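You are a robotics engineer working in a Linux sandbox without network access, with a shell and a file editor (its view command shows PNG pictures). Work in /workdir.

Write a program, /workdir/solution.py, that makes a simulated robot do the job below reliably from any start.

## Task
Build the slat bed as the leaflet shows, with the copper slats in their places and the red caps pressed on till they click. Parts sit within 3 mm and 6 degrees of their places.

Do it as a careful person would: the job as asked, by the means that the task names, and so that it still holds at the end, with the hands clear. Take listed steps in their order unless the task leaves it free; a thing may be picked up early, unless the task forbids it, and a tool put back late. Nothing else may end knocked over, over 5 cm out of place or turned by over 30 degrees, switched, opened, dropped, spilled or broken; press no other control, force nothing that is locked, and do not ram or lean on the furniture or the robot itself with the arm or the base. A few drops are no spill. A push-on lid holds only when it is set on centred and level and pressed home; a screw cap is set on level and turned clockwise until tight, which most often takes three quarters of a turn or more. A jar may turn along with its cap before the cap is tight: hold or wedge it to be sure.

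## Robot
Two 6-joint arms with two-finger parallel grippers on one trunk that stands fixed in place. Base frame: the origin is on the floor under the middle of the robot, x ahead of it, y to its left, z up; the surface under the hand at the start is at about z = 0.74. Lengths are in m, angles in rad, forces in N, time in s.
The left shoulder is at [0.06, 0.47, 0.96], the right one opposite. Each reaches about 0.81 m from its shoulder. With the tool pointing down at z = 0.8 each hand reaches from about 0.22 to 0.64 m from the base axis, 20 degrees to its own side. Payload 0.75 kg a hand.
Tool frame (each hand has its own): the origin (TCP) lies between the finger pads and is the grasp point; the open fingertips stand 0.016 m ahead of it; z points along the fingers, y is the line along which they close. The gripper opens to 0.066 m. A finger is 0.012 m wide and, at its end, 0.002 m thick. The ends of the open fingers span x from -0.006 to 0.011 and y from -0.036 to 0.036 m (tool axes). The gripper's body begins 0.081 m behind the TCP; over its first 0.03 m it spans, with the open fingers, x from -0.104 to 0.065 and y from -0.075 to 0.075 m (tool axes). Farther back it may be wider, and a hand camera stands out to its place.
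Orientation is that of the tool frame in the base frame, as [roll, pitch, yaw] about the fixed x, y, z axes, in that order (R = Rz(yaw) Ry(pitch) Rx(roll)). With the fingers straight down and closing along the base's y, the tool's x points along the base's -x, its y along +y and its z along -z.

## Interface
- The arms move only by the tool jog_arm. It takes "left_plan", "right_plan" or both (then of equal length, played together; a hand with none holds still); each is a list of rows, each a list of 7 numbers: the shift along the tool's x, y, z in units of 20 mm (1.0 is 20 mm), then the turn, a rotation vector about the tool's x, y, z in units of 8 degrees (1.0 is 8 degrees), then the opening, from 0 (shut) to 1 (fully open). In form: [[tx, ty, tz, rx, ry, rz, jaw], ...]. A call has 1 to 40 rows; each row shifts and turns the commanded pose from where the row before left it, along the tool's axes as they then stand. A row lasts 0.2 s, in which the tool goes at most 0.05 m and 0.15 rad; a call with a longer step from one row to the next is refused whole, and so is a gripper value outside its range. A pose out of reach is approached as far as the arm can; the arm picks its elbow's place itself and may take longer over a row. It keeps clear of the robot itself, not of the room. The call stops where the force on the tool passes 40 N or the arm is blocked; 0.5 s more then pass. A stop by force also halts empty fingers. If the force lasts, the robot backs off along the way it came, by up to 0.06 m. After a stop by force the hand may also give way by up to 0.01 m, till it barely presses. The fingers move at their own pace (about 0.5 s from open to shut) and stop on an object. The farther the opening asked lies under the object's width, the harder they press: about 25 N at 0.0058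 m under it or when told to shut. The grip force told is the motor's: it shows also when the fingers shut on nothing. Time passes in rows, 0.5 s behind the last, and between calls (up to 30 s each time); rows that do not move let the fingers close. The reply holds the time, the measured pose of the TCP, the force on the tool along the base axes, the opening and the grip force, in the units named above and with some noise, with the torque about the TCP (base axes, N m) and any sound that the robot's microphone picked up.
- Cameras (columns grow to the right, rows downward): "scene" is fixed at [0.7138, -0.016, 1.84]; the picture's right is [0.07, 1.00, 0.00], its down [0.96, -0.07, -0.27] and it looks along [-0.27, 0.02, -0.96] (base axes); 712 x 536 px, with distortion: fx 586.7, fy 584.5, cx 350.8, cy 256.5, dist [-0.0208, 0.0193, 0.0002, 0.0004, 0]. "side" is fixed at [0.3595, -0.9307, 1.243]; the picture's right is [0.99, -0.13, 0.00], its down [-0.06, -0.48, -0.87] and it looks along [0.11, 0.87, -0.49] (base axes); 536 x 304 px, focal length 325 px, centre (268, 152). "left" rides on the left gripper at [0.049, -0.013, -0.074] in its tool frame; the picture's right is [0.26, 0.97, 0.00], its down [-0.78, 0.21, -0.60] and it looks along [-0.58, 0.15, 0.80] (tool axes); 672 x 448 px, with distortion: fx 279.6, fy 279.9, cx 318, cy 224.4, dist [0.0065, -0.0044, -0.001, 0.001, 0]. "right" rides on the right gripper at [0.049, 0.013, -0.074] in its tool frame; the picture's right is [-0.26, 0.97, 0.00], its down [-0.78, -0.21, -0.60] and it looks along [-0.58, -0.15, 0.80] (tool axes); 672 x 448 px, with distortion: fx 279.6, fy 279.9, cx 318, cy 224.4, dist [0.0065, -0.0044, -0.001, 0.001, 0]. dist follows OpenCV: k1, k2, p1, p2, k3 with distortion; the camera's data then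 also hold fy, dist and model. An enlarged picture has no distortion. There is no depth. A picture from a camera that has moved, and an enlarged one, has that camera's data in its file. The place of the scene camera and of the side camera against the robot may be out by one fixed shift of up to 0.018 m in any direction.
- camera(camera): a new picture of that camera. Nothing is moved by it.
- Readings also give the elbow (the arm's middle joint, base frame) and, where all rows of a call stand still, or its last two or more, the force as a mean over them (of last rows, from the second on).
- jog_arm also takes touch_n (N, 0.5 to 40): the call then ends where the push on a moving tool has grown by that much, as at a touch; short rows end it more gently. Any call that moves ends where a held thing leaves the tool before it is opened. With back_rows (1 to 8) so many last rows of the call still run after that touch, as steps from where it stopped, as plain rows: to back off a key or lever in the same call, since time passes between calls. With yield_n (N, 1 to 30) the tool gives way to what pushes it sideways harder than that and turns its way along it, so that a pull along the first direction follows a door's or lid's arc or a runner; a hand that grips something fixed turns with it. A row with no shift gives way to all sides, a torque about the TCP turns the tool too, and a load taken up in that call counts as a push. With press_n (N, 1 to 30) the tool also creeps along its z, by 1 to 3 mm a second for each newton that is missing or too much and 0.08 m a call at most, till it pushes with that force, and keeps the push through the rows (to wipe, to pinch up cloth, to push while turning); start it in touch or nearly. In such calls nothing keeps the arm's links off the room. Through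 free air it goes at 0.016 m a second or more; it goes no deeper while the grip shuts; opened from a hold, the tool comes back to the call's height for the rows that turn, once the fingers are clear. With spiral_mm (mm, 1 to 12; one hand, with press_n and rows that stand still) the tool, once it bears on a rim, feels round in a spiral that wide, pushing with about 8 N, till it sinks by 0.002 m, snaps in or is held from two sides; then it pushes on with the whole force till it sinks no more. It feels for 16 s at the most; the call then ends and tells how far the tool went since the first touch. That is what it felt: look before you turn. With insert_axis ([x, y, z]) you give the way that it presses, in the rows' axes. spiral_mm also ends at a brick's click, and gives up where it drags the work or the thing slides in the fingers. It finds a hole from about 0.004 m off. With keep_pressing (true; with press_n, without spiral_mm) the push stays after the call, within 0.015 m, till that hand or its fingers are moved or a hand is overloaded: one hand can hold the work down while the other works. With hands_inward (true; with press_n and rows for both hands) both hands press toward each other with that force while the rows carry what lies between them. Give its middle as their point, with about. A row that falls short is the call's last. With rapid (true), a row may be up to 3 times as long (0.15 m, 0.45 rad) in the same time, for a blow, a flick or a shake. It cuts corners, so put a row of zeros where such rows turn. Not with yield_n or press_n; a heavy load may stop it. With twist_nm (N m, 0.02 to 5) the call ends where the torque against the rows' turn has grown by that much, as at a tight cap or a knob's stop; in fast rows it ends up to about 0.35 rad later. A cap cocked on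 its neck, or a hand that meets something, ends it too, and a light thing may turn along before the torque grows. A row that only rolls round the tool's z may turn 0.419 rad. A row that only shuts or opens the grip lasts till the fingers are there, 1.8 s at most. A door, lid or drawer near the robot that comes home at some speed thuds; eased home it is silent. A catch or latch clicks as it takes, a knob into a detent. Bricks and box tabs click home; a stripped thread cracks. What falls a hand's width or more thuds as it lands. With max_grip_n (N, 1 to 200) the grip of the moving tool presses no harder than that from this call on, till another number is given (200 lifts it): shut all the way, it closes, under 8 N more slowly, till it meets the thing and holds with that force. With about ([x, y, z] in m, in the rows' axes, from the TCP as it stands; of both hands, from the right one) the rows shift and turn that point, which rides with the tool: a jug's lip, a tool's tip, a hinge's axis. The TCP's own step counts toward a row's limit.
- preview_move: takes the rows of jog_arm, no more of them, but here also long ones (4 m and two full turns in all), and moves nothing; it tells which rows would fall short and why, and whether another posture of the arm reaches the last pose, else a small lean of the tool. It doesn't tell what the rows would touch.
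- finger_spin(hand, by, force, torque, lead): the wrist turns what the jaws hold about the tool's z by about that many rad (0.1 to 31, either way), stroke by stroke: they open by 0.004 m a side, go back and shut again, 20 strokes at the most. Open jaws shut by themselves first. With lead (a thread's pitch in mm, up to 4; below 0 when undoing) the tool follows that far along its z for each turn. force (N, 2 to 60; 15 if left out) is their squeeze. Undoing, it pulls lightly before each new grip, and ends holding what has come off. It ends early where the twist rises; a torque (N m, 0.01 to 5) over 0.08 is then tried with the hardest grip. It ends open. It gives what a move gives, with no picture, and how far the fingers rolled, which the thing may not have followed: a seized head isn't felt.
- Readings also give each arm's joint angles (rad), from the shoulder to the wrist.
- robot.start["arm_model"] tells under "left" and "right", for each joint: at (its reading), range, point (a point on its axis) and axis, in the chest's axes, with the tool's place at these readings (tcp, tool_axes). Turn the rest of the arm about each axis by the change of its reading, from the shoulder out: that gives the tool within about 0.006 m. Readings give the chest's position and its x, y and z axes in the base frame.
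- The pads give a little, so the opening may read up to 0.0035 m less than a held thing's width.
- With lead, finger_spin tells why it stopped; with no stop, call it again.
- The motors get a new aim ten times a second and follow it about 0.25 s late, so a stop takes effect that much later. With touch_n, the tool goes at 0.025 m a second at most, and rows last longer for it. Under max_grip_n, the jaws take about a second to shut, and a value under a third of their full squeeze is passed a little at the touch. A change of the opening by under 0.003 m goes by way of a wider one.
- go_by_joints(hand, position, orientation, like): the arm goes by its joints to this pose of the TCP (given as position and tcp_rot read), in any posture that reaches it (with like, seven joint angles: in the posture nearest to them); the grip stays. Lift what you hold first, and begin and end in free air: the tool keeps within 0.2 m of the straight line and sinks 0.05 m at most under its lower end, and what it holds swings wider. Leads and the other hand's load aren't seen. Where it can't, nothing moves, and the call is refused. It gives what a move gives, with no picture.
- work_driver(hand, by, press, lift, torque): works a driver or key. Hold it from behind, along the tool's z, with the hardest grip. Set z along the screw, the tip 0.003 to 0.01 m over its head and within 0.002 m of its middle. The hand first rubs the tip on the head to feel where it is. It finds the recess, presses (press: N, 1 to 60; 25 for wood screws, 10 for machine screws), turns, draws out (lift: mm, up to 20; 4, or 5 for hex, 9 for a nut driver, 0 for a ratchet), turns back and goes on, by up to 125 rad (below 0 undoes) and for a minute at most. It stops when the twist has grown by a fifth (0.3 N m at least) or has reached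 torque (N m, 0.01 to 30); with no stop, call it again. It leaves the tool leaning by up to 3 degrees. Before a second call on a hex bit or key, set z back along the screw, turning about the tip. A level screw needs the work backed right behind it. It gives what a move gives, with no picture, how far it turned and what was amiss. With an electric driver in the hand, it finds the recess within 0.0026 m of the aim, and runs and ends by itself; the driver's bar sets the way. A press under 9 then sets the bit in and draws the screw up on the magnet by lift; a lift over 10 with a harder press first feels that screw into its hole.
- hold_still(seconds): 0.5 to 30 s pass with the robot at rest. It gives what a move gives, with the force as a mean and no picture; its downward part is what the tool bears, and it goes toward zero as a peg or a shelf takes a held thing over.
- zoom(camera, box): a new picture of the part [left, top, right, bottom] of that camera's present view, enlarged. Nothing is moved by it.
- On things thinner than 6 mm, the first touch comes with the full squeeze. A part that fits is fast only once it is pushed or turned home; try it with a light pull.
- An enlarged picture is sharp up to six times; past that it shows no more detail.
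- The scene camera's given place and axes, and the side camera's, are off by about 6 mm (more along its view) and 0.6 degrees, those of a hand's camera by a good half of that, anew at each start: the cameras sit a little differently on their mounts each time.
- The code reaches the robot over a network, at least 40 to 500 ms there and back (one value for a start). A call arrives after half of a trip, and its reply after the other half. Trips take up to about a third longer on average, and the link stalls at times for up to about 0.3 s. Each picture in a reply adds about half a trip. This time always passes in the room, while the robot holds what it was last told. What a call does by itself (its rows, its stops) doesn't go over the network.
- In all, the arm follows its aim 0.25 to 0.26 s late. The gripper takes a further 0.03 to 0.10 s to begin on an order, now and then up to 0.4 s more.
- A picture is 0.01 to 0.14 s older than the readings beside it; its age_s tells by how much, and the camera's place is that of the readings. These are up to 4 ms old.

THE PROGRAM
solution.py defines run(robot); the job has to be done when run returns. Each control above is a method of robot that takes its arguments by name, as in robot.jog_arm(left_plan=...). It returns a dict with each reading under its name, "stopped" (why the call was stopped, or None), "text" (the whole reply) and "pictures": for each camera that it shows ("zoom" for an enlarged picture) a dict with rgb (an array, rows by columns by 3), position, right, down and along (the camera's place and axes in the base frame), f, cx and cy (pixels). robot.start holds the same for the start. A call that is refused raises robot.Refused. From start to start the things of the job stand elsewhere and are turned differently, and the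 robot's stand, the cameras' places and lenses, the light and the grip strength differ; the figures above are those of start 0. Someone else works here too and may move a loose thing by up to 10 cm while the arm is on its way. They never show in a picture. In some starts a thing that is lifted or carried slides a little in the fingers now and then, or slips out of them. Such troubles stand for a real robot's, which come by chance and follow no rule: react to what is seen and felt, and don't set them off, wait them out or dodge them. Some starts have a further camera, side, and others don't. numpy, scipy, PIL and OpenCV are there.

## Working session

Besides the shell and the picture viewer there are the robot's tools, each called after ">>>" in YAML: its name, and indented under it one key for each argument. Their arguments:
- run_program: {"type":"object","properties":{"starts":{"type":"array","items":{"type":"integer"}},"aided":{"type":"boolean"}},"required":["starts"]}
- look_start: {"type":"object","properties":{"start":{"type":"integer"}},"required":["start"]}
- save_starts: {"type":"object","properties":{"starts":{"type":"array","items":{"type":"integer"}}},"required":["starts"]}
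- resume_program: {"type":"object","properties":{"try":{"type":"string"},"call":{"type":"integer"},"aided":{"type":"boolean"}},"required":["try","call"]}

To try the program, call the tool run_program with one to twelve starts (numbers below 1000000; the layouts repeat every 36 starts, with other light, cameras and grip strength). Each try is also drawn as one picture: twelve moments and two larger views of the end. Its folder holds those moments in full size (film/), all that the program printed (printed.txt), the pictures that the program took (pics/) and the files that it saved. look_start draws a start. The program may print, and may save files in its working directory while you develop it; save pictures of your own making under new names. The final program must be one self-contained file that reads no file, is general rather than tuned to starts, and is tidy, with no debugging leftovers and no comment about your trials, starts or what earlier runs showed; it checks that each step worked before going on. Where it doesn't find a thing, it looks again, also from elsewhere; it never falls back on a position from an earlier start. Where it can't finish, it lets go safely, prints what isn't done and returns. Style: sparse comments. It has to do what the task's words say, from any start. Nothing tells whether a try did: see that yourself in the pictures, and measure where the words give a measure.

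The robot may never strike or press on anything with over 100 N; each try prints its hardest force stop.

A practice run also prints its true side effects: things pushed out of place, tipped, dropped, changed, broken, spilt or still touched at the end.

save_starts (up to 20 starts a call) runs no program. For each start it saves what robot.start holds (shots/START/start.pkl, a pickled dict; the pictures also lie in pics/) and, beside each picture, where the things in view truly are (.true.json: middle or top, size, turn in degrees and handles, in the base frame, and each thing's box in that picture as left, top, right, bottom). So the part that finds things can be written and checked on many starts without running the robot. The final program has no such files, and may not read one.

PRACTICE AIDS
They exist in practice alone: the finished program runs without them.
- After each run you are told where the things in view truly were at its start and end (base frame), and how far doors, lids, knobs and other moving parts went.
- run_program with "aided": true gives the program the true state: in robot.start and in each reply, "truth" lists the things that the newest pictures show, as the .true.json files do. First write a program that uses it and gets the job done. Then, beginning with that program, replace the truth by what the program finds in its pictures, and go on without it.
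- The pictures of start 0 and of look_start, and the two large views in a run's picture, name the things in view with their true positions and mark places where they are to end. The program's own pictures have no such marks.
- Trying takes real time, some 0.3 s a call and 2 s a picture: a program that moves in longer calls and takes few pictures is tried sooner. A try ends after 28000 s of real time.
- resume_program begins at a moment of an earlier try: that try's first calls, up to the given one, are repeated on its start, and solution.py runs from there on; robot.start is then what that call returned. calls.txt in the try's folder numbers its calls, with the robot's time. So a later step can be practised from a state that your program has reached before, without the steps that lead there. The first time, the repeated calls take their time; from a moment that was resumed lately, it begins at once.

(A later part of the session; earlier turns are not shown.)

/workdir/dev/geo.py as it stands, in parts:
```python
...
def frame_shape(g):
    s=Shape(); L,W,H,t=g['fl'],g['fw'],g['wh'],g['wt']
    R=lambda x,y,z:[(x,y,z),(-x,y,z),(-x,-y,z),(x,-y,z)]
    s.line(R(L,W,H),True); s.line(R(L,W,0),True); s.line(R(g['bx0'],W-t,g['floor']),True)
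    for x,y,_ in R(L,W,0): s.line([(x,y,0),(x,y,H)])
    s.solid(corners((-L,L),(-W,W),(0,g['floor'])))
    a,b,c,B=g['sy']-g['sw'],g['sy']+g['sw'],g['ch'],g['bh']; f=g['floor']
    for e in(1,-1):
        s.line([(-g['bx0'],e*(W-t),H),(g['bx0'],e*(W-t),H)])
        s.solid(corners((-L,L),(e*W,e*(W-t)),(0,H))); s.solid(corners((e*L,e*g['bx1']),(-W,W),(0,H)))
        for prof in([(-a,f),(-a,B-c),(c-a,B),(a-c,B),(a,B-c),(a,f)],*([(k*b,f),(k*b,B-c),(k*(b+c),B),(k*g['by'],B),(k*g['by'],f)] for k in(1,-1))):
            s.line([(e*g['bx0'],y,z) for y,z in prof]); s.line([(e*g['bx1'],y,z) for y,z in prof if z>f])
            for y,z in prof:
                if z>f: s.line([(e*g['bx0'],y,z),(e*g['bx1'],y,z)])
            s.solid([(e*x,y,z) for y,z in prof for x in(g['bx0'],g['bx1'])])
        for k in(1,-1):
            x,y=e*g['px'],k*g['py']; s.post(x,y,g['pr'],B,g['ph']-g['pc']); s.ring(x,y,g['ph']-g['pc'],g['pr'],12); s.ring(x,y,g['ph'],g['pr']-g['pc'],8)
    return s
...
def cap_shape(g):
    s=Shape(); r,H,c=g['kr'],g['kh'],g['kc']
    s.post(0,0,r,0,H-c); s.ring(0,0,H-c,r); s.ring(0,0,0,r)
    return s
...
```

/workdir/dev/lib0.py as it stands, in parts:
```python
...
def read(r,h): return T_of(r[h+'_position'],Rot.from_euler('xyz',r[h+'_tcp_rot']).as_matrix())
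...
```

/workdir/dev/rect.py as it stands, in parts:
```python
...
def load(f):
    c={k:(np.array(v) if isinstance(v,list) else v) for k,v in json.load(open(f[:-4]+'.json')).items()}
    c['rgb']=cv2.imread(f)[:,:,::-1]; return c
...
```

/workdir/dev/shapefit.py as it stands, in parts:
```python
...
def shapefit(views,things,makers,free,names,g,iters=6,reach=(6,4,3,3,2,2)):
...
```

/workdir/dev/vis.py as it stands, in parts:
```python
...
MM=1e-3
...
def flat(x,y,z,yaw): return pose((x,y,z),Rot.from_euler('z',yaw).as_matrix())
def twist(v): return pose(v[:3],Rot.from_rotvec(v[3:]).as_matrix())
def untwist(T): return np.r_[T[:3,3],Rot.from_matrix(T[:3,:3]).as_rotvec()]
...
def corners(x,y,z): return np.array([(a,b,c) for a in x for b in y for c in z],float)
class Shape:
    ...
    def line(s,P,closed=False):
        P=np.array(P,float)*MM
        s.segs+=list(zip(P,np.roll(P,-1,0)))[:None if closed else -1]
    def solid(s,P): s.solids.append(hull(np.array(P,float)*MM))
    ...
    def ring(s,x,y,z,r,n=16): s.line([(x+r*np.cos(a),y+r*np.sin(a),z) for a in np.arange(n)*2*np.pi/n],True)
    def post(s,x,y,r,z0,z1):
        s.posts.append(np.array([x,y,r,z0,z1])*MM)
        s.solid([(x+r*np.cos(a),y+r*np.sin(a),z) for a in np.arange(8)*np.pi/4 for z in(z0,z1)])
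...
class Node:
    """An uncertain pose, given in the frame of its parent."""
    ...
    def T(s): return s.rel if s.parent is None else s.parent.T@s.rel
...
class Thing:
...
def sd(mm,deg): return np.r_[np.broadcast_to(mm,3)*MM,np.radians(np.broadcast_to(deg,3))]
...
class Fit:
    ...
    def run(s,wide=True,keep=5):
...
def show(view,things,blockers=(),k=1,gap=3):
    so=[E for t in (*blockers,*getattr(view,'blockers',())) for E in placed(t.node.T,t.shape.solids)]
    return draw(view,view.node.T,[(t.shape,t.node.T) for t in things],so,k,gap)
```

View /workdir/v/a.png

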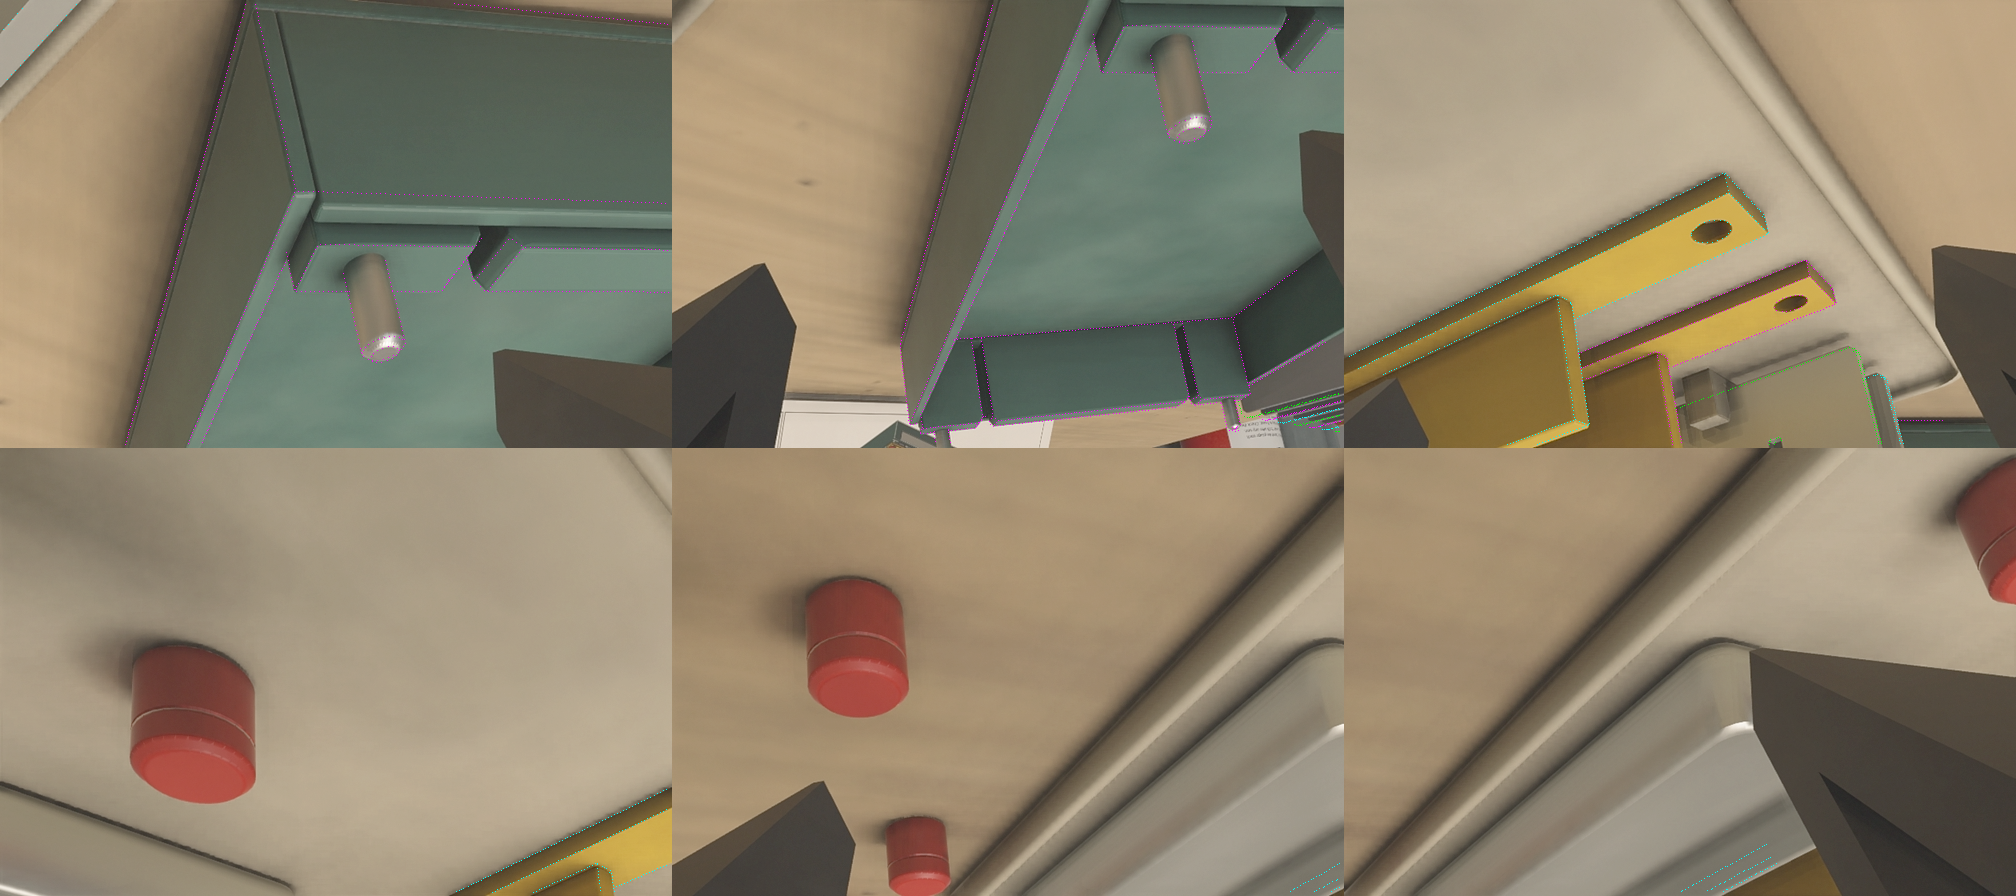

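```bash
cd /workdir; python3 - <<'E'
s=open('dev/geo.py').read()
s=s.replace("""    s.line(R(L,W,H),True); s.line(R(L,W,0),True); s.line(R(g['bx0'],W-t,g['floor']),True)
    for x,y,_ in R(L,W,0): s.line([(x,y,0),(x,y,H)])""","""    s.line(R(L,W,g['z0']),True); s.line(R(g['bx0'],W-t,g['floor']),True)
    for x,y,_ in R(L,W,0): s.line([(x,y,g['z0']),(x,y,H)])
    for e in(1,-1): s.line([(-L,e*W,H),(L,e*W,H)]); s.line([(e*L,t-W,g['wh2']),(e*L,W-t,g['wh2'])])""")
s=s.replace("s.solid(corners((e*L,e*g['bx1']),(-W,W),(0,H)))","s.solid(corners((e*L,e*g['bx1']),(t-W,W-t),(0,g['wh2'])))")
s=s.replace("G=dict(","G=dict(z0=1,wh2=45,pl=100,pw=37,pz=20,prad=8,pi=2.5,pb=1,")
s=s.replace("s.post(0,0,r,0,H-c); s.ring(0,0,H-c,r); s.ring(0,0,0,r)","s.post(0,0,r,0,H-c); s.ring(0,0,H-c,r); s.ring(0,0,g.get('k0',0),r)")
s+='''
def pan_shape(g):
    s=Shape()
    def rr(inset,z):
        L,W,r=g['pl']-inset,g['pw']-inset,max(1,g['prad']-inset)
        return [(sx*(L-r)+r*np.cos(a),sy*(W-r)+r*np.sin(a),z) for k,(sx,sy) in enumerate([(1,1),(-1,1),(-1,-1),(1,-1)]) for a in (k+np.arange(4)/3)*np.pi/2]
    s.line(rr(0,g['pz']),True); s.line(rr(g['pi'],g['pz']),True); s.line(rr(g['pb'],0),True)
    L,W=g['pl']-1,g['pw']-1
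    for e in(1,-1): s.solid(corners((8-L,L-8),(e*W,e*(W-2)),(0,g['pz']))); s.solid(corners((e*L,e*(L-2)),(8-W,W-8),(0,g['pz'])))
    s.solid(corners((3-L,L-3),(3-W,W-3),(-.3,2)))
    return s
'''
open('dev/geo.py','w').write(s)
E
cat > dev/t3.py <<'E'
import sys; sys.path.insert(0,'/workdir/dev')
from shapefit import *
g0,things,sv,S=pickle.load(open('dev/cal0.pkl','rb')); g=dict(G); g.update(g0)
g.update(fw=90,wt=3.6,wh=43,wh2=45,floor=6,bh=49.3,by=86,ph=66,chh=38.5,eh=35.8,eb=4.3)
for s in S.values():
    for v in s: v.log=cv2.GaussianBlur(np.log(v.rgb.astype('f4')+12),(0,0),0.7)
for t,z in zip(things,[.74,.749,.749,.745,.745]+[.749]*10):
    t.node.rel[2,3]=z; t.node.mean[2,3]=z; t.node.cov[2,2]=(.02*MM)**2
ks=[17,19,23,25,29,31,73,75,79,85,91,97,103,114,119,130,132,136,138,144,186,192]
views=sv+[v for k in ks for v in S[k]]
makers=[frame_shape]+[comb_shape]*2+[fence_shape]*2+[slat_shape]*10
for t,m in zip(things,makers): t.shape=m(g)
for k in ks: Fit(S[k],things,[S[k][0].node]).run(False)
free=[sv[0].node]+[S[k][0].node for k in ks]+[t.node for t in things]
names='z0 wh2 fl fw wt wh floor bx0 bx1 bh by sy sw ch px py pr ph pc cl ct chh nw nd nc cb sl st sh s2 sh2 sc el ew eb fx ft eh hr hx'.split()
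shapefit(views,things,makers,free,names,g,6,(5,4,3,3,2,2))
for t in things[:7]: print(t.node.T[:3,3]*1000,Rot.from_matrix(t.node.T[:3,:3]).as_euler('xyz',degrees=True))
for k,s in S.items():
    f=Fit(s,things,[s[0].node],gap=4).run(False); s[0].post=f.post
vs=sv+[s[0] for k,s in S.items() if s[0].h=='right' and not 35<k<72 and k!=124]+S[119][1:]
pan=Thing(pan_shape(g),Node(flat(.537,-.407,.745,0),sd((1,1,.02),(.01,.01,.5))))
shapefit(vs,[pan],[pan_shape],[pan.node],'pl pw pz prad pi pb'.split(),g,4,(5,3,2,2)); print(pan.node.T[:3,3])
caps=[]
for v in sv:
    r=v.rgb.astype(int); m=((r[...,0]>1.9*r[...,1])&(r[...,0]>1.9*r[...,2])&(r[...,1]<1.3*r[...,2])&(r[...,0]>60)).astype('u1')
    n,_,stt,cen=cv2.connectedComponentsWithStats(m)
    for a,c in zip(stt[1:],cen[1:]):
        if 800<a[4]<2500 and min(a[0],a[1])>0 and a[0]+a[2]<v.size[0] and a[1]+a[3]<v.size[1]:
            C=v.node.T; d=C[:3,:3]@np.r_[(c-v.c)/v.f,1]; p=C[:3,3]+d*(0.752-C[2,3])/d[2]
            if p[1]<-.3 and all(np.linalg.norm(p-q)>.01 for q in caps): caps.append(p)
print(caps)
caps=[Thing(cap_shape(g),Node(flat(p[0],p[1],.74 if p[1]<-.45 else .745,0),sd((1,1,.3),.01))) for p in caps]
g['k0']=0
Fit(vs,caps,[c.node for c in caps]).run(False)
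shapefit(vs,caps,[cap_shape]*len(caps),[c.node for c in caps],'kr kh k0'.split(),g,4,(8,5,3,2))
o=[show(v,things+caps+[pan]) for v in(S[114][1],S[119][2],sv[0],sv[1])]
o=[cv2.resize(a,(672,448)) for a in o]
cv2.imwrite('v/a.png',np.vstack([np.hstack(o[:2]),np.hstack(o[2:])])[:,:,::-1])
for s in S.values():
    for v in s: del v.log
pickle.dump((g,things,sv,S),open('dev/cal1.pkl','wb'))
E
time python3 dev/t3.py
```

```text
z0=2.89(0.05) wh2=45.41(0.05) fl=151.90(0.03) fw=89.91(0.02) wt=3.64(0.01) wh=43.17(0.05) floor=6.85(0.06) bx0=136.17(0.03) bx1=147.97(0.03) bh=49.36(0.05) by=85.93(0.03) sy=54.03(0.02) sw=2.50(0.02) ch=2.03(0.02) px=142.99(0.04) py=76.08(0.03) pr=3.46(0.01) ph=65.74(0.06) pc=1.07(0.03) cl=146.86(0.04) ct=3.95(0.01) chh=38.11(0.04) nw=1.88(0.01) nd=17.64(0.07) nc=2.16(0.02) cb=1.66(0.13) sl=84.91(0.04) st=2.53(0.01) sh=39.62(0.05) s2=63.96(0.03) sh2=19.18(0.05) sc=1.88(0.06) el=151.84(0.04) ew=9.99(0.01) eb=4.49(0.02) fx=104.61(0.03) ft=5.62(0.02) eh=35.06(0.03) hr=4.31(0.03) hx=142.94(0.05) hit 0.94
[448.03  -6.2  740.  ] [  -0.      0.03 -143.66]
[ 485.06 -217.96  749.04] [-0.64  0.05 -0.07]
[ 485.05 -247.77  749.02] [-0.31  0.   -0.07]
[ 485.15 -290.55  744.97] [-0.01  0.03 -0.05]
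[ 485.25 -335.54  744.98] [-0.01  0.01 -0.05]
[475.1  202.73 749.  ] [-0.06 -0.01 -1.  ]
[475.57 228.8  749.  ] [-0.    0.01 -0.99]
pl=98.79(0.02) pw=36.03(0.01) pz=17.52(0.03) prad=3.82(0.15) pi=1.06(0.02) pb=-0.63(0.02) hit 0.89
[ 0.54 -0.41  0.75]
[array([ 0.39, -0.42,  0.75]), array([ 0.46, -0.53,  0.75]), array([ 0.54, -0.49,  0.75]), array([ 0.6 , -0.5 ,  0.75])]
kr=7.96(0.01) kh=16.75(0.18) k0=0.23(0.18) hit 0.91
real	0m42.724s
user	0m46.491s
sys	0m3.088s
```

View /workdir/v/a.png

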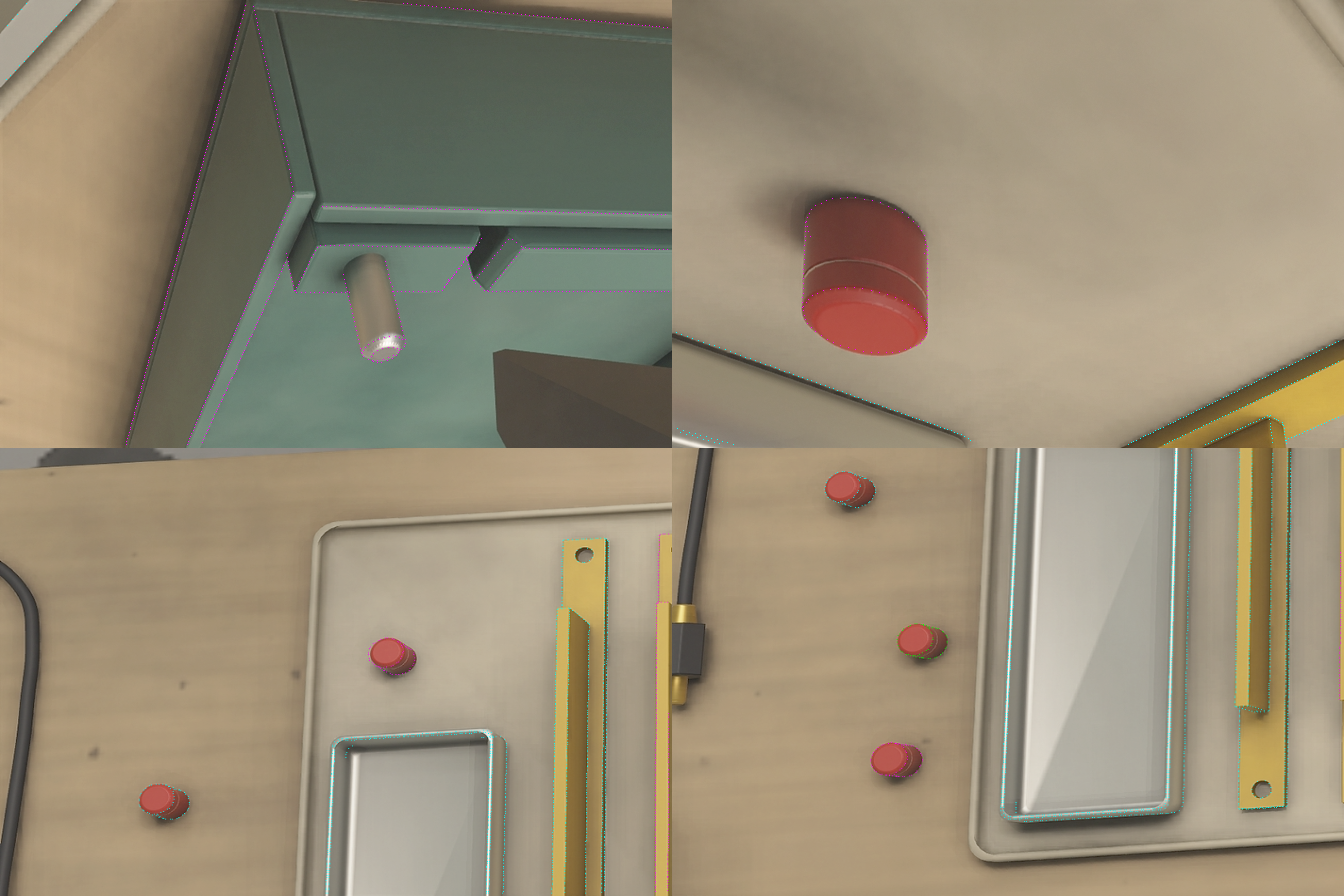

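```bash
cd /workdir; cat > dev/t4.py <<'E'
import sys; sys.path.insert(0,'/workdir/dev')
from shapefit import *; from kin import *; from lib0 import read
from scipy.optimize import least_squares
g,things,sv,S=pickle.load(open('dev/cal1.pkl','rb'))
print({k:round(float(v),2) for k,v in g.items()})
for h in('right','left'):
    K=Kin(h); D=[]
    for k,s in S.items():
        v=s[0]
        if v.h!=h or k in(124,214): continue
        T=read(v.L['last'],h); q=K.ik(T); Mn=inv(T)@v.T
        D.append((k,q,Mn,v.node.T,v.post,q-K.ik(v.L['cmd'][h]),v.T))
    Mn=D[0][2]
    print(h,'mount',Mn.round(4).tolist())
    def feats(q):
        a=q[1]+.196; b=q[1]+q[2]; T=K.fk(q); z=T[:3,2]; r=np.array([np.cos(q[0]),np.sin(q[0]),0]); 
        B=Rz(q[0])@Ry(b); A=[np.array([0,0,1.]),B[:,1],B[:,1],B[:,2],B@Rz(q[3])[:,1],z]
        # gravity levers
        t=np.cross(z,[0,0,-1.]); return np.array([0,.306*np.sin(a)*2+.3*np.sin(b)*1.2+.1*(z@r)*.6,.3*np.sin(b)*1.2+.1*(z@r)*.6,t@A[3]*.06,t@A[4]*.06,0])
    def model(p,q,mode):
        dq=p[:6].copy()
        if mode>0: dq+=p[18:24]*feats(q)
        if mode>1: dq+=p[24:30]*np.sin(q)+p[30:36]*np.cos(q)
        return twist(p[12:18])@K.fk(q+dq)@Mn@twist(p[6:12])
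    for mode in(0,1,2):
        def res(p): return np.concatenate([untwist(inv(model(p,d[1],mode))@d[3])/sd(.5,.15) for d in D]+[p[:6]/.05,p[6:12]/sd(3,.4),p[12:18]/sd(2,.3),p[18:]/.2])
        r=least_squares(res,np.zeros(36),loss='soft_l1'); p=r.x
        E=np.array([untwist(inv(model(p,d[1],mode))@d[3]) for d in D])
        print(mode,'rms',np.sqrt((E**2).mean(0))*[1e3,1e3,1e3,57.3,57.3,57.3]); print('   off',p[:6]*1e3,'mount',p[6:12]*1e3,'base',p[12:18]*1e3,'flex',p[18:24]*1e3); 
        if mode==2: print('   ',p[24:]*1e3)
    for d in D:
        if 35<=d[0]<=71 or 148<=d[0]<=184:
            qt=K.ik(inv(twist(p[12:18]))@d[3]@inv(Mn@twist(p[6:12])))
            print(d[0],((qt-d[1])*1e3).round(1),(d[5]*1e3).round(0))
E
time python3 dev/t4.py
```

```text
{'z0': 2.89, 'wh2': 45.41, 'pl': 98.79, 'pw': 36.03, 'pz': 17.52, 'prad': 3.82, 'pi': 1.06, 'pb': -0.63, 'fl': 151.9, 'fw': 89.91, 'wt': 3.64, 'wh': 43.17, 'floor': 6.85, 'bx0': 136.17, 'bx1': 147.97, 'bh': 49.36, 'by': 85.93, 'sy': 54.03, 'sw': 2.5, 'ch': 2.03, 'px': 142.99, 'py': 76.08, 'pr': 3.46, 'ph': 65.74, 'pc': 1.07, 'cl': 146.86, 'ct': 3.95, 'chh': 38.11, 'pitch': 26.0, 'nw': 1.88, 'nd': 17.64, 'nc': 2.16, 'cb': 1.66, 'sl': 84.91, 'st': 2.53, 'sh': 39.62, 's2': 63.96, 'sh2': 19.18, 'sc': 1.88, 'el': 151.84, 'ew': 9.99, 'eb': 4.49, 'fx': 104.61, 'ft': 5.62, 'eh': 35.06, 'hr': 4.31, 'hx': 142.94, 'kr': 7.96, 'kh': 16.75, 'kc': 1.2, 'k0': 0.23}
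right mount [[-0.258, -0.776, -0.5756, 0.0482], [0.9661, -0.2071, -0.1538, 0.013], [0.0001, -0.5958, 0.8031, -0.075], [0.0, 0.0, 0.0, 1.0]]
0 rms [0.45 0.6  0.35 0.14 0.11 0.07]
   off [ 13.99  -1.06   0.2  -17.41 -18.83   4.61] mount [-2.69 -2.09 -2.64  0.02 -1.88 -0.57] base [-2.17  0.98  0.28  0.91  2.5  -7.31] flex [0. 0. 0. 0. 0. 0.]
1 rms [0.45 0.57 0.36 0.13 0.11 0.07]
   off [ 14.47   3.03  -2.75 -17.16 -19.5    4.17] mount [-2.66 -2.07 -2.64 -0.03 -1.8  -0.52] base [-2.24  0.66  0.58  0.54  2.69 -8.24] flex [ -0.    -3.93   6.64 -15.82 -13.78   0.  ]
2 rms [0.46 0.53 0.31 0.14 0.1  0.08]
   off [ 20.5    4.53   2.03 -12.32 -13.69   4.11] mount [-2.66 -2.18 -2.61 -0.01 -1.83 -0.54] base [-2.26  0.47  0.12  0.18  2.91 -8.43] flex [  0.     1.65 -19.17 -51.35  49.31  -0.  ]
    [-3.28 -6.    4.66 -1.77 -5.22  0.3  -5.49 -4.97  2.55 -5.05 -2.67 -0.24]
35 [ 14.7   0.7  -5.4 -16.9 -15.4   3.2] [  1.  -3.  38.   4. -16.  13.]
38 [ 15.3   0.1  -3.4 -17.2 -17.1   4.6] [ -4.   7.  30.   2. -13.   4.]
41 [ 15.3   0.2  -3.1 -18.3 -17.3   3.2] [  5.   8.  41.   4. -15.   8.]
44 [ 15.5  -2.4   1.  -19.1 -19.8   5.7] [ 1. 35. 17.  3. -0.  3.]
47 [ 16.2  -1.8   0.7 -19.7 -18.7   5.7] [0. 4. 6. 3. 1. 2.]
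50 [ 15.3   0.8  -5.  -18.2 -16.1   2.7] [ 1.  9. 26.  2. -4.  4.]
53 [ 16.2  -0.6  -1.  -19.8 -17.5   5.2] [-0. 10.  4.  4. -5.  1.]
56 [ 15.6  -0.4  -2.1 -18.5 -17.    4.6] [ 1. 10. 13.  9. -5.  2.]
59 [ 15.1  -2.    1.2 -17.2 -20.4   4.1] [ 1. 13. 17. -1. -3.  5.]
62 [ 15.2  -1.5  -0.6 -18.3 -20.    3.9] [ 1. 11. 24.  1. -0.  6.]
65 [ 15.2  -1.1  -1.6 -17.5 -17.2   4.6] [  1.  11.  20.   0. -13.   3.]
68 [ 15.5  -1.1   0.9 -18.7 -18.7   3.9] [  0.  12.  23.   4. -10.   9.]
71 [ 14.9   0.   -4.5 -17.  -15.7   3.1] [ 1. 12. 22.  3. -6. -1.]
left mount [[0.2573, -0.7754, -0.5767, 0.0494], [0.9663, 0.2059, 0.1543, -0.0135], [-0.0009, -0.597, 0.8022, -0.0741], [0.0, 0.0, 0.0, 1.0]]
0 rms [0.48 0.75 0.3  0.12 0.1  0.12]
   off [  0.08 -10.82  -2.89   2.95  70.12  47.62] mount [ 0.66  2.95 -0.5   3.43 -1.29 -0.32] base [ 0.37  5.19 -1.52  6.01 13.09 -0.47] flex [0. 0. 0. 0. 0. 0.]
1 rms [0.47 0.75 0.28 0.12 0.1  0.12]
   off [ 0.51 -9.63 -1.5   2.8  70.1  47.36] mount [ 0.67  2.97 -0.51  3.16 -1.25 -0.3 ] base [ 0.61  5.25 -1.45  5.94 12.64 -1.19] flex [  0.    -1.12  -3.1   14.29 -35.13   0.  ]
2 rms [0.45 0.72 0.26 0.12 0.09 0.13]
   off [ -3.11 -14.93   8.56  14.34  70.38  47.79] mount [ 0.69  3.17 -0.77  3.29 -1.27 -0.32] base [ 0.47  5.64 -1.74  6.29 12.69 -0.8 ] flex [  0.    15.54 -34.97 132.71 -58.37  -0.  ]
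    [ -2.85 -12.99  -0.54   6.28  -1.26   0.03   2.51  -0.04   2.98 -12.39   2.1   -0.72]
148 [ 1.6 -8.8 -6.3 -1.4 72.1 52. ] [ -1.  -2.  22. -10.   6.   4.]
151 [ 1.6 -8.9 -5.1 -1.3 70.9 51.7] [-1.  6. 13. -1.  0. -2.]
154 [ 1.6 -8.7 -5.5 -1.5 70.8 51.9] [ 0.  7. 13.  1. -2.  5.]
157 [ 2.  -9.  -3.7 -2.7 68.5 51.8] [ 0. 38.  8.  1.  6. -4.]
160 [ 1.6 -9.7 -4.4 -2.  70.5 52.7] [0. 8. 5. 1. 4. 4.]
163 [  1.9 -10.2  -3.8  -2.7  69.7  53.8] [ -0.  11.   9.   9.   6. -14.]
166 [ 2.2 -9.3 -4.4 -2.5 70.8 54.5] [-0. 12. -5.  2.  0. -7.]
169 [ 1.6 -9.7 -4.1 -3.  69.8 53.7] [ 0. 13. -3. 12.  1. -3.]
172 [ 2.5 -9.  -6.5 -3.6 72.5 55.7] [-0. 13.  1. -8.  1.  6.]
175 [ 1.3 -9.9 -3.8 -1.  69.6 51.2] [ 0. 14.  2.  1.  8.  4.]
178 [ 1.4 -9.6 -4.3 -0.8 71.  52.2] [ 0. 14.  5.  5. -7. -6.]
181 [  1.3 -10.   -3.7   0.3  69.3  49.7] [ 0. 14.  5. -2.  1.  6.]
184 [ 2.  -9.1 -5.3 -3.  70.9 55.4] [-0. 14.  6.  4.  3. -7.]
real	0m27.486s
user	0m29.251s
sys	0m0.730s
```

```bash
cd /workdir; ls; wc -l dev/*.py; cat dev/lib0.py dev/kin.py
```

```text
dev
pics
runs
shots
solution.py
start0
v
   12 dev/an1.py
   69 dev/geo.py
   21 dev/kin.py
   68 dev/lib0.py
   10 dev/mont.py
   24 dev/rect.py
   69 dev/shapefit.py
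   15 dev/t.py
   26 dev/t2.py
   41 dev/t3.py
   34 dev/t4.py
  217 dev/vis.py
  606 total
import numpy as np, pickle, time
from scipy.spatial.transform import Rotation as Rot
def T_of(p,R):
    T=np.eye(4); T[:3,:3]=R; T[:3,3]=p; return T
def read(r,h): return T_of(r[h+'_position'],Rot.from_euler('xyz',r[h+'_tcp_rot']).as_matrix())
def down(p,yaw=0,pitch=0,roll=0):
    # yaw: heading of the camera's view; pitch: fingers lean forward
    R=Rot.from_euler('z',yaw,degrees=True)*Rot.from_euler('y',-pitch,degrees=True)*Rot.from_euler('x',roll,degrees=True)*Rot.from_euler('y',180,degrees=True)
    return T_of(p,R.as_matrix())
class Bot:
    def __init__(s,robot):
        s.r=robot; s.last=robot.start; s.cmd={h:read(robot.start,h) for h in('left','right')}; s.jaw={'left':1.,'right':1.}; s.log=[]; s.n=0
    def call(s,name,**k):
        r=getattr(s.r,name)(**k); s.n+=1
        if 'time' in r: s.last=r
        s.log.append(dict(n=s.n,name=name,args=k,reply={a:b for a,b in r.items()},cmd={h:T.copy() for h,T in s.cmd.items()},last={a:b for a,b in s.last.items() if a!='pictures'}))
        return r
    def save(s,f='log.pkl'): pickle.dump((s.r.start,s.log),open(f,'wb'))
    def joints(s,h,T):
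        s.cmd[h]=T.copy()
        return s.call('go_by_joints',hand=h,position=T[:3,3].tolist(),orientation=Rot.from_matrix(T[:3,:3]).as_euler('xyz').tolist())
    def move(s,h,T,jaw=None,step=0.03,rest=0,**k):
        if jaw is not None: s.jaw[h]=jaw
        A=s.cmd[h]; d=T[:3,3]-A[:3,3]; w=Rot.from_matrix(A[:3,:3].T@T[:3,:3]).as_rotvec()
        n=int(max(1,np.ceil(np.linalg.norm(d)/step),np.ceil(np.linalg.norm(w)/0.12)))
        rows=[]
        for i in range(n):
            R=A[:3,:3]@Rot.from_rotvec(w*i/n).as_matrix()
            rows.append([*(R.T@d/n/0.02),*(np.degrees(w/n)/8),s.jaw[h]])
        rows+= [[0]*6+[s.jaw[h]]]*rest
        s.cmd[h]=T.copy()
        r=s.call('jog_arm',**{h+'_plan':[[float(x) for x in q] for q in rows]},**k)
        if r['stopped']: print('STOP',r['stopped'])
        return r
    def shift(s,h,d,**k):
        T=s.cmd[h].copy(); T[:3,3]+=d; return s.move(h,T,**k)
    def pose(s,h): return read(s.last,h)
    def err(s,h):
        M=s.pose(h); C=s.cmd[h]
        return ((M[:3,3]-C[:3,3])*1000).round(1), np.degrees(Rot.from_matrix(M[:3,:3]@C[:3,:3].T).as_rotvec()).round(2)
    def cam(s,c): return s.call('camera',camera=c)['pictures'][c]
    def zoom(s,c,box): return s.call('zoom',camera=c,box=[float(b) for b in box])['pictures']['zoom']
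def proj(c,p):
    d=np.array(p)-c['position']
    return np.array([c['cx']+c['f']*d@c['right']/(d@c['along']), c['cy']+c['f']*d@c['down']/(d@c['along'])])
from kin import *
def goto(b,h,T,jaw=None):
    K=Kin(h); qa=K.ik(b.cmd[h]); qb=K.ik(T)
    if qb is None or (qb>HI).any() or (qb<LO).any(): print('UNREACHABLE',T[:3,3],qb); return False
    if jaw is not None: b.jaw[h]=jaw
    n=1
    while True:
        P=[b.cmd[h]]+[K.fk(qa+(qb-qa)*(i+1)/n) for i in range(n)]
        D=[np.linalg.inv(A)@B for A,B in zip(P,P[1:])]
        if all(np.linalg.norm(d[:3,3])<0.04 and Rot.from_matrix(d[:3,:3]).magnitude()<0.14 for d in D): break
        n+=1
    rows=[[*map(float,d[:3,3]/0.02),*map(float,Rot.from_matrix(d[:3,:3]).as_rotvec(degrees=True)/8),b.jaw[h]] for d in D]
    b.cmd[h]=T.copy()
    for i in range(0,n,40):
        r=b.call('jog_arm',**{h+'_plan':rows[i:i+40]})
        if r['stopped']: print('STOP',r['stopped'])
    return True
def look(b,h,pts,k=3):
    c=b.cam(h)
    for p in pts:
        u,v=proj(c,p); w,hh=336/k,224/k
        u=np.clip(u,w,672-w); v=np.clip(v,hh,448-hh)
        b.zoom(h,[u-w,v-hh,u+w,v+hh])
import numpy as np
from scipy.spatial.transform import Rotation as Rot
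J=[0,1,3,4,5,6]
def Rz(a): c,s=np.cos(a),np.sin(a); return np.array([[c,-s,0],[s,c,0],[0,0,1.]])
def Ry(a): c,s=np.cos(a),np.sin(a); return np.array([[c,0,s],[0,1,0],[-s,0,c]])
OFF,L1,L2,L3=0.0596,0.3,0.3,0.1997
LO=np.array([-3.054,-1.815,0.035,-3.054,-1.83,-3.054]); HI=np.array([3.054,1.2217,3.106,3.054,2.199,3.054])
class Kin:
    def __init__(s,h):
        s.S=np.array([0.06,0.47 if h=='left' else -0.47,0.96]); s.sg=np.array([-1,1,1,-1,1,-1.]) if h=='left' else np.ones(6)
    def fk(s,q):
        A=Rz(q[0])@Ry(q[1]); B=A@Ry(q[2]); R=B@Rz(q[3])@Ry(q[4])@Rz(q[5])
        T=np.eye(4); T[:3,:3]=R; T[:3,3]=s.S+A@[OFF,0,L1]+B[:,2]*L2+R[:,2]*L3; return T
    def ik(s,T):
        w=T[:3,3]-L3*T[:3,2]-s.S; U=np.hypot(OFF,L1); d=np.linalg.norm(w); a0=np.arctan2(OFF,L1)
        c=(d*d-U*U-L2*L2)/(2*U*L2)
        if c>1: return None
        g=np.arccos(c); q1=np.arctan2(w[1],w[0])
        q2=np.arctan2(np.hypot(w[0],w[1]),w[2])-np.arctan2(L2*np.sin(g),U+L2*np.cos(g))-a0; q3=g+a0
        M=(Rz(q1)@Ry(q2+q3)).T@T[:3,:3]
        return np.array([q1,q2,q3,np.arctan2(M[1,2],M[0,2]),np.arccos(np.clip(M[2,2],-1,1)),np.arctan2(M[2,1],-M[2,0])])
```

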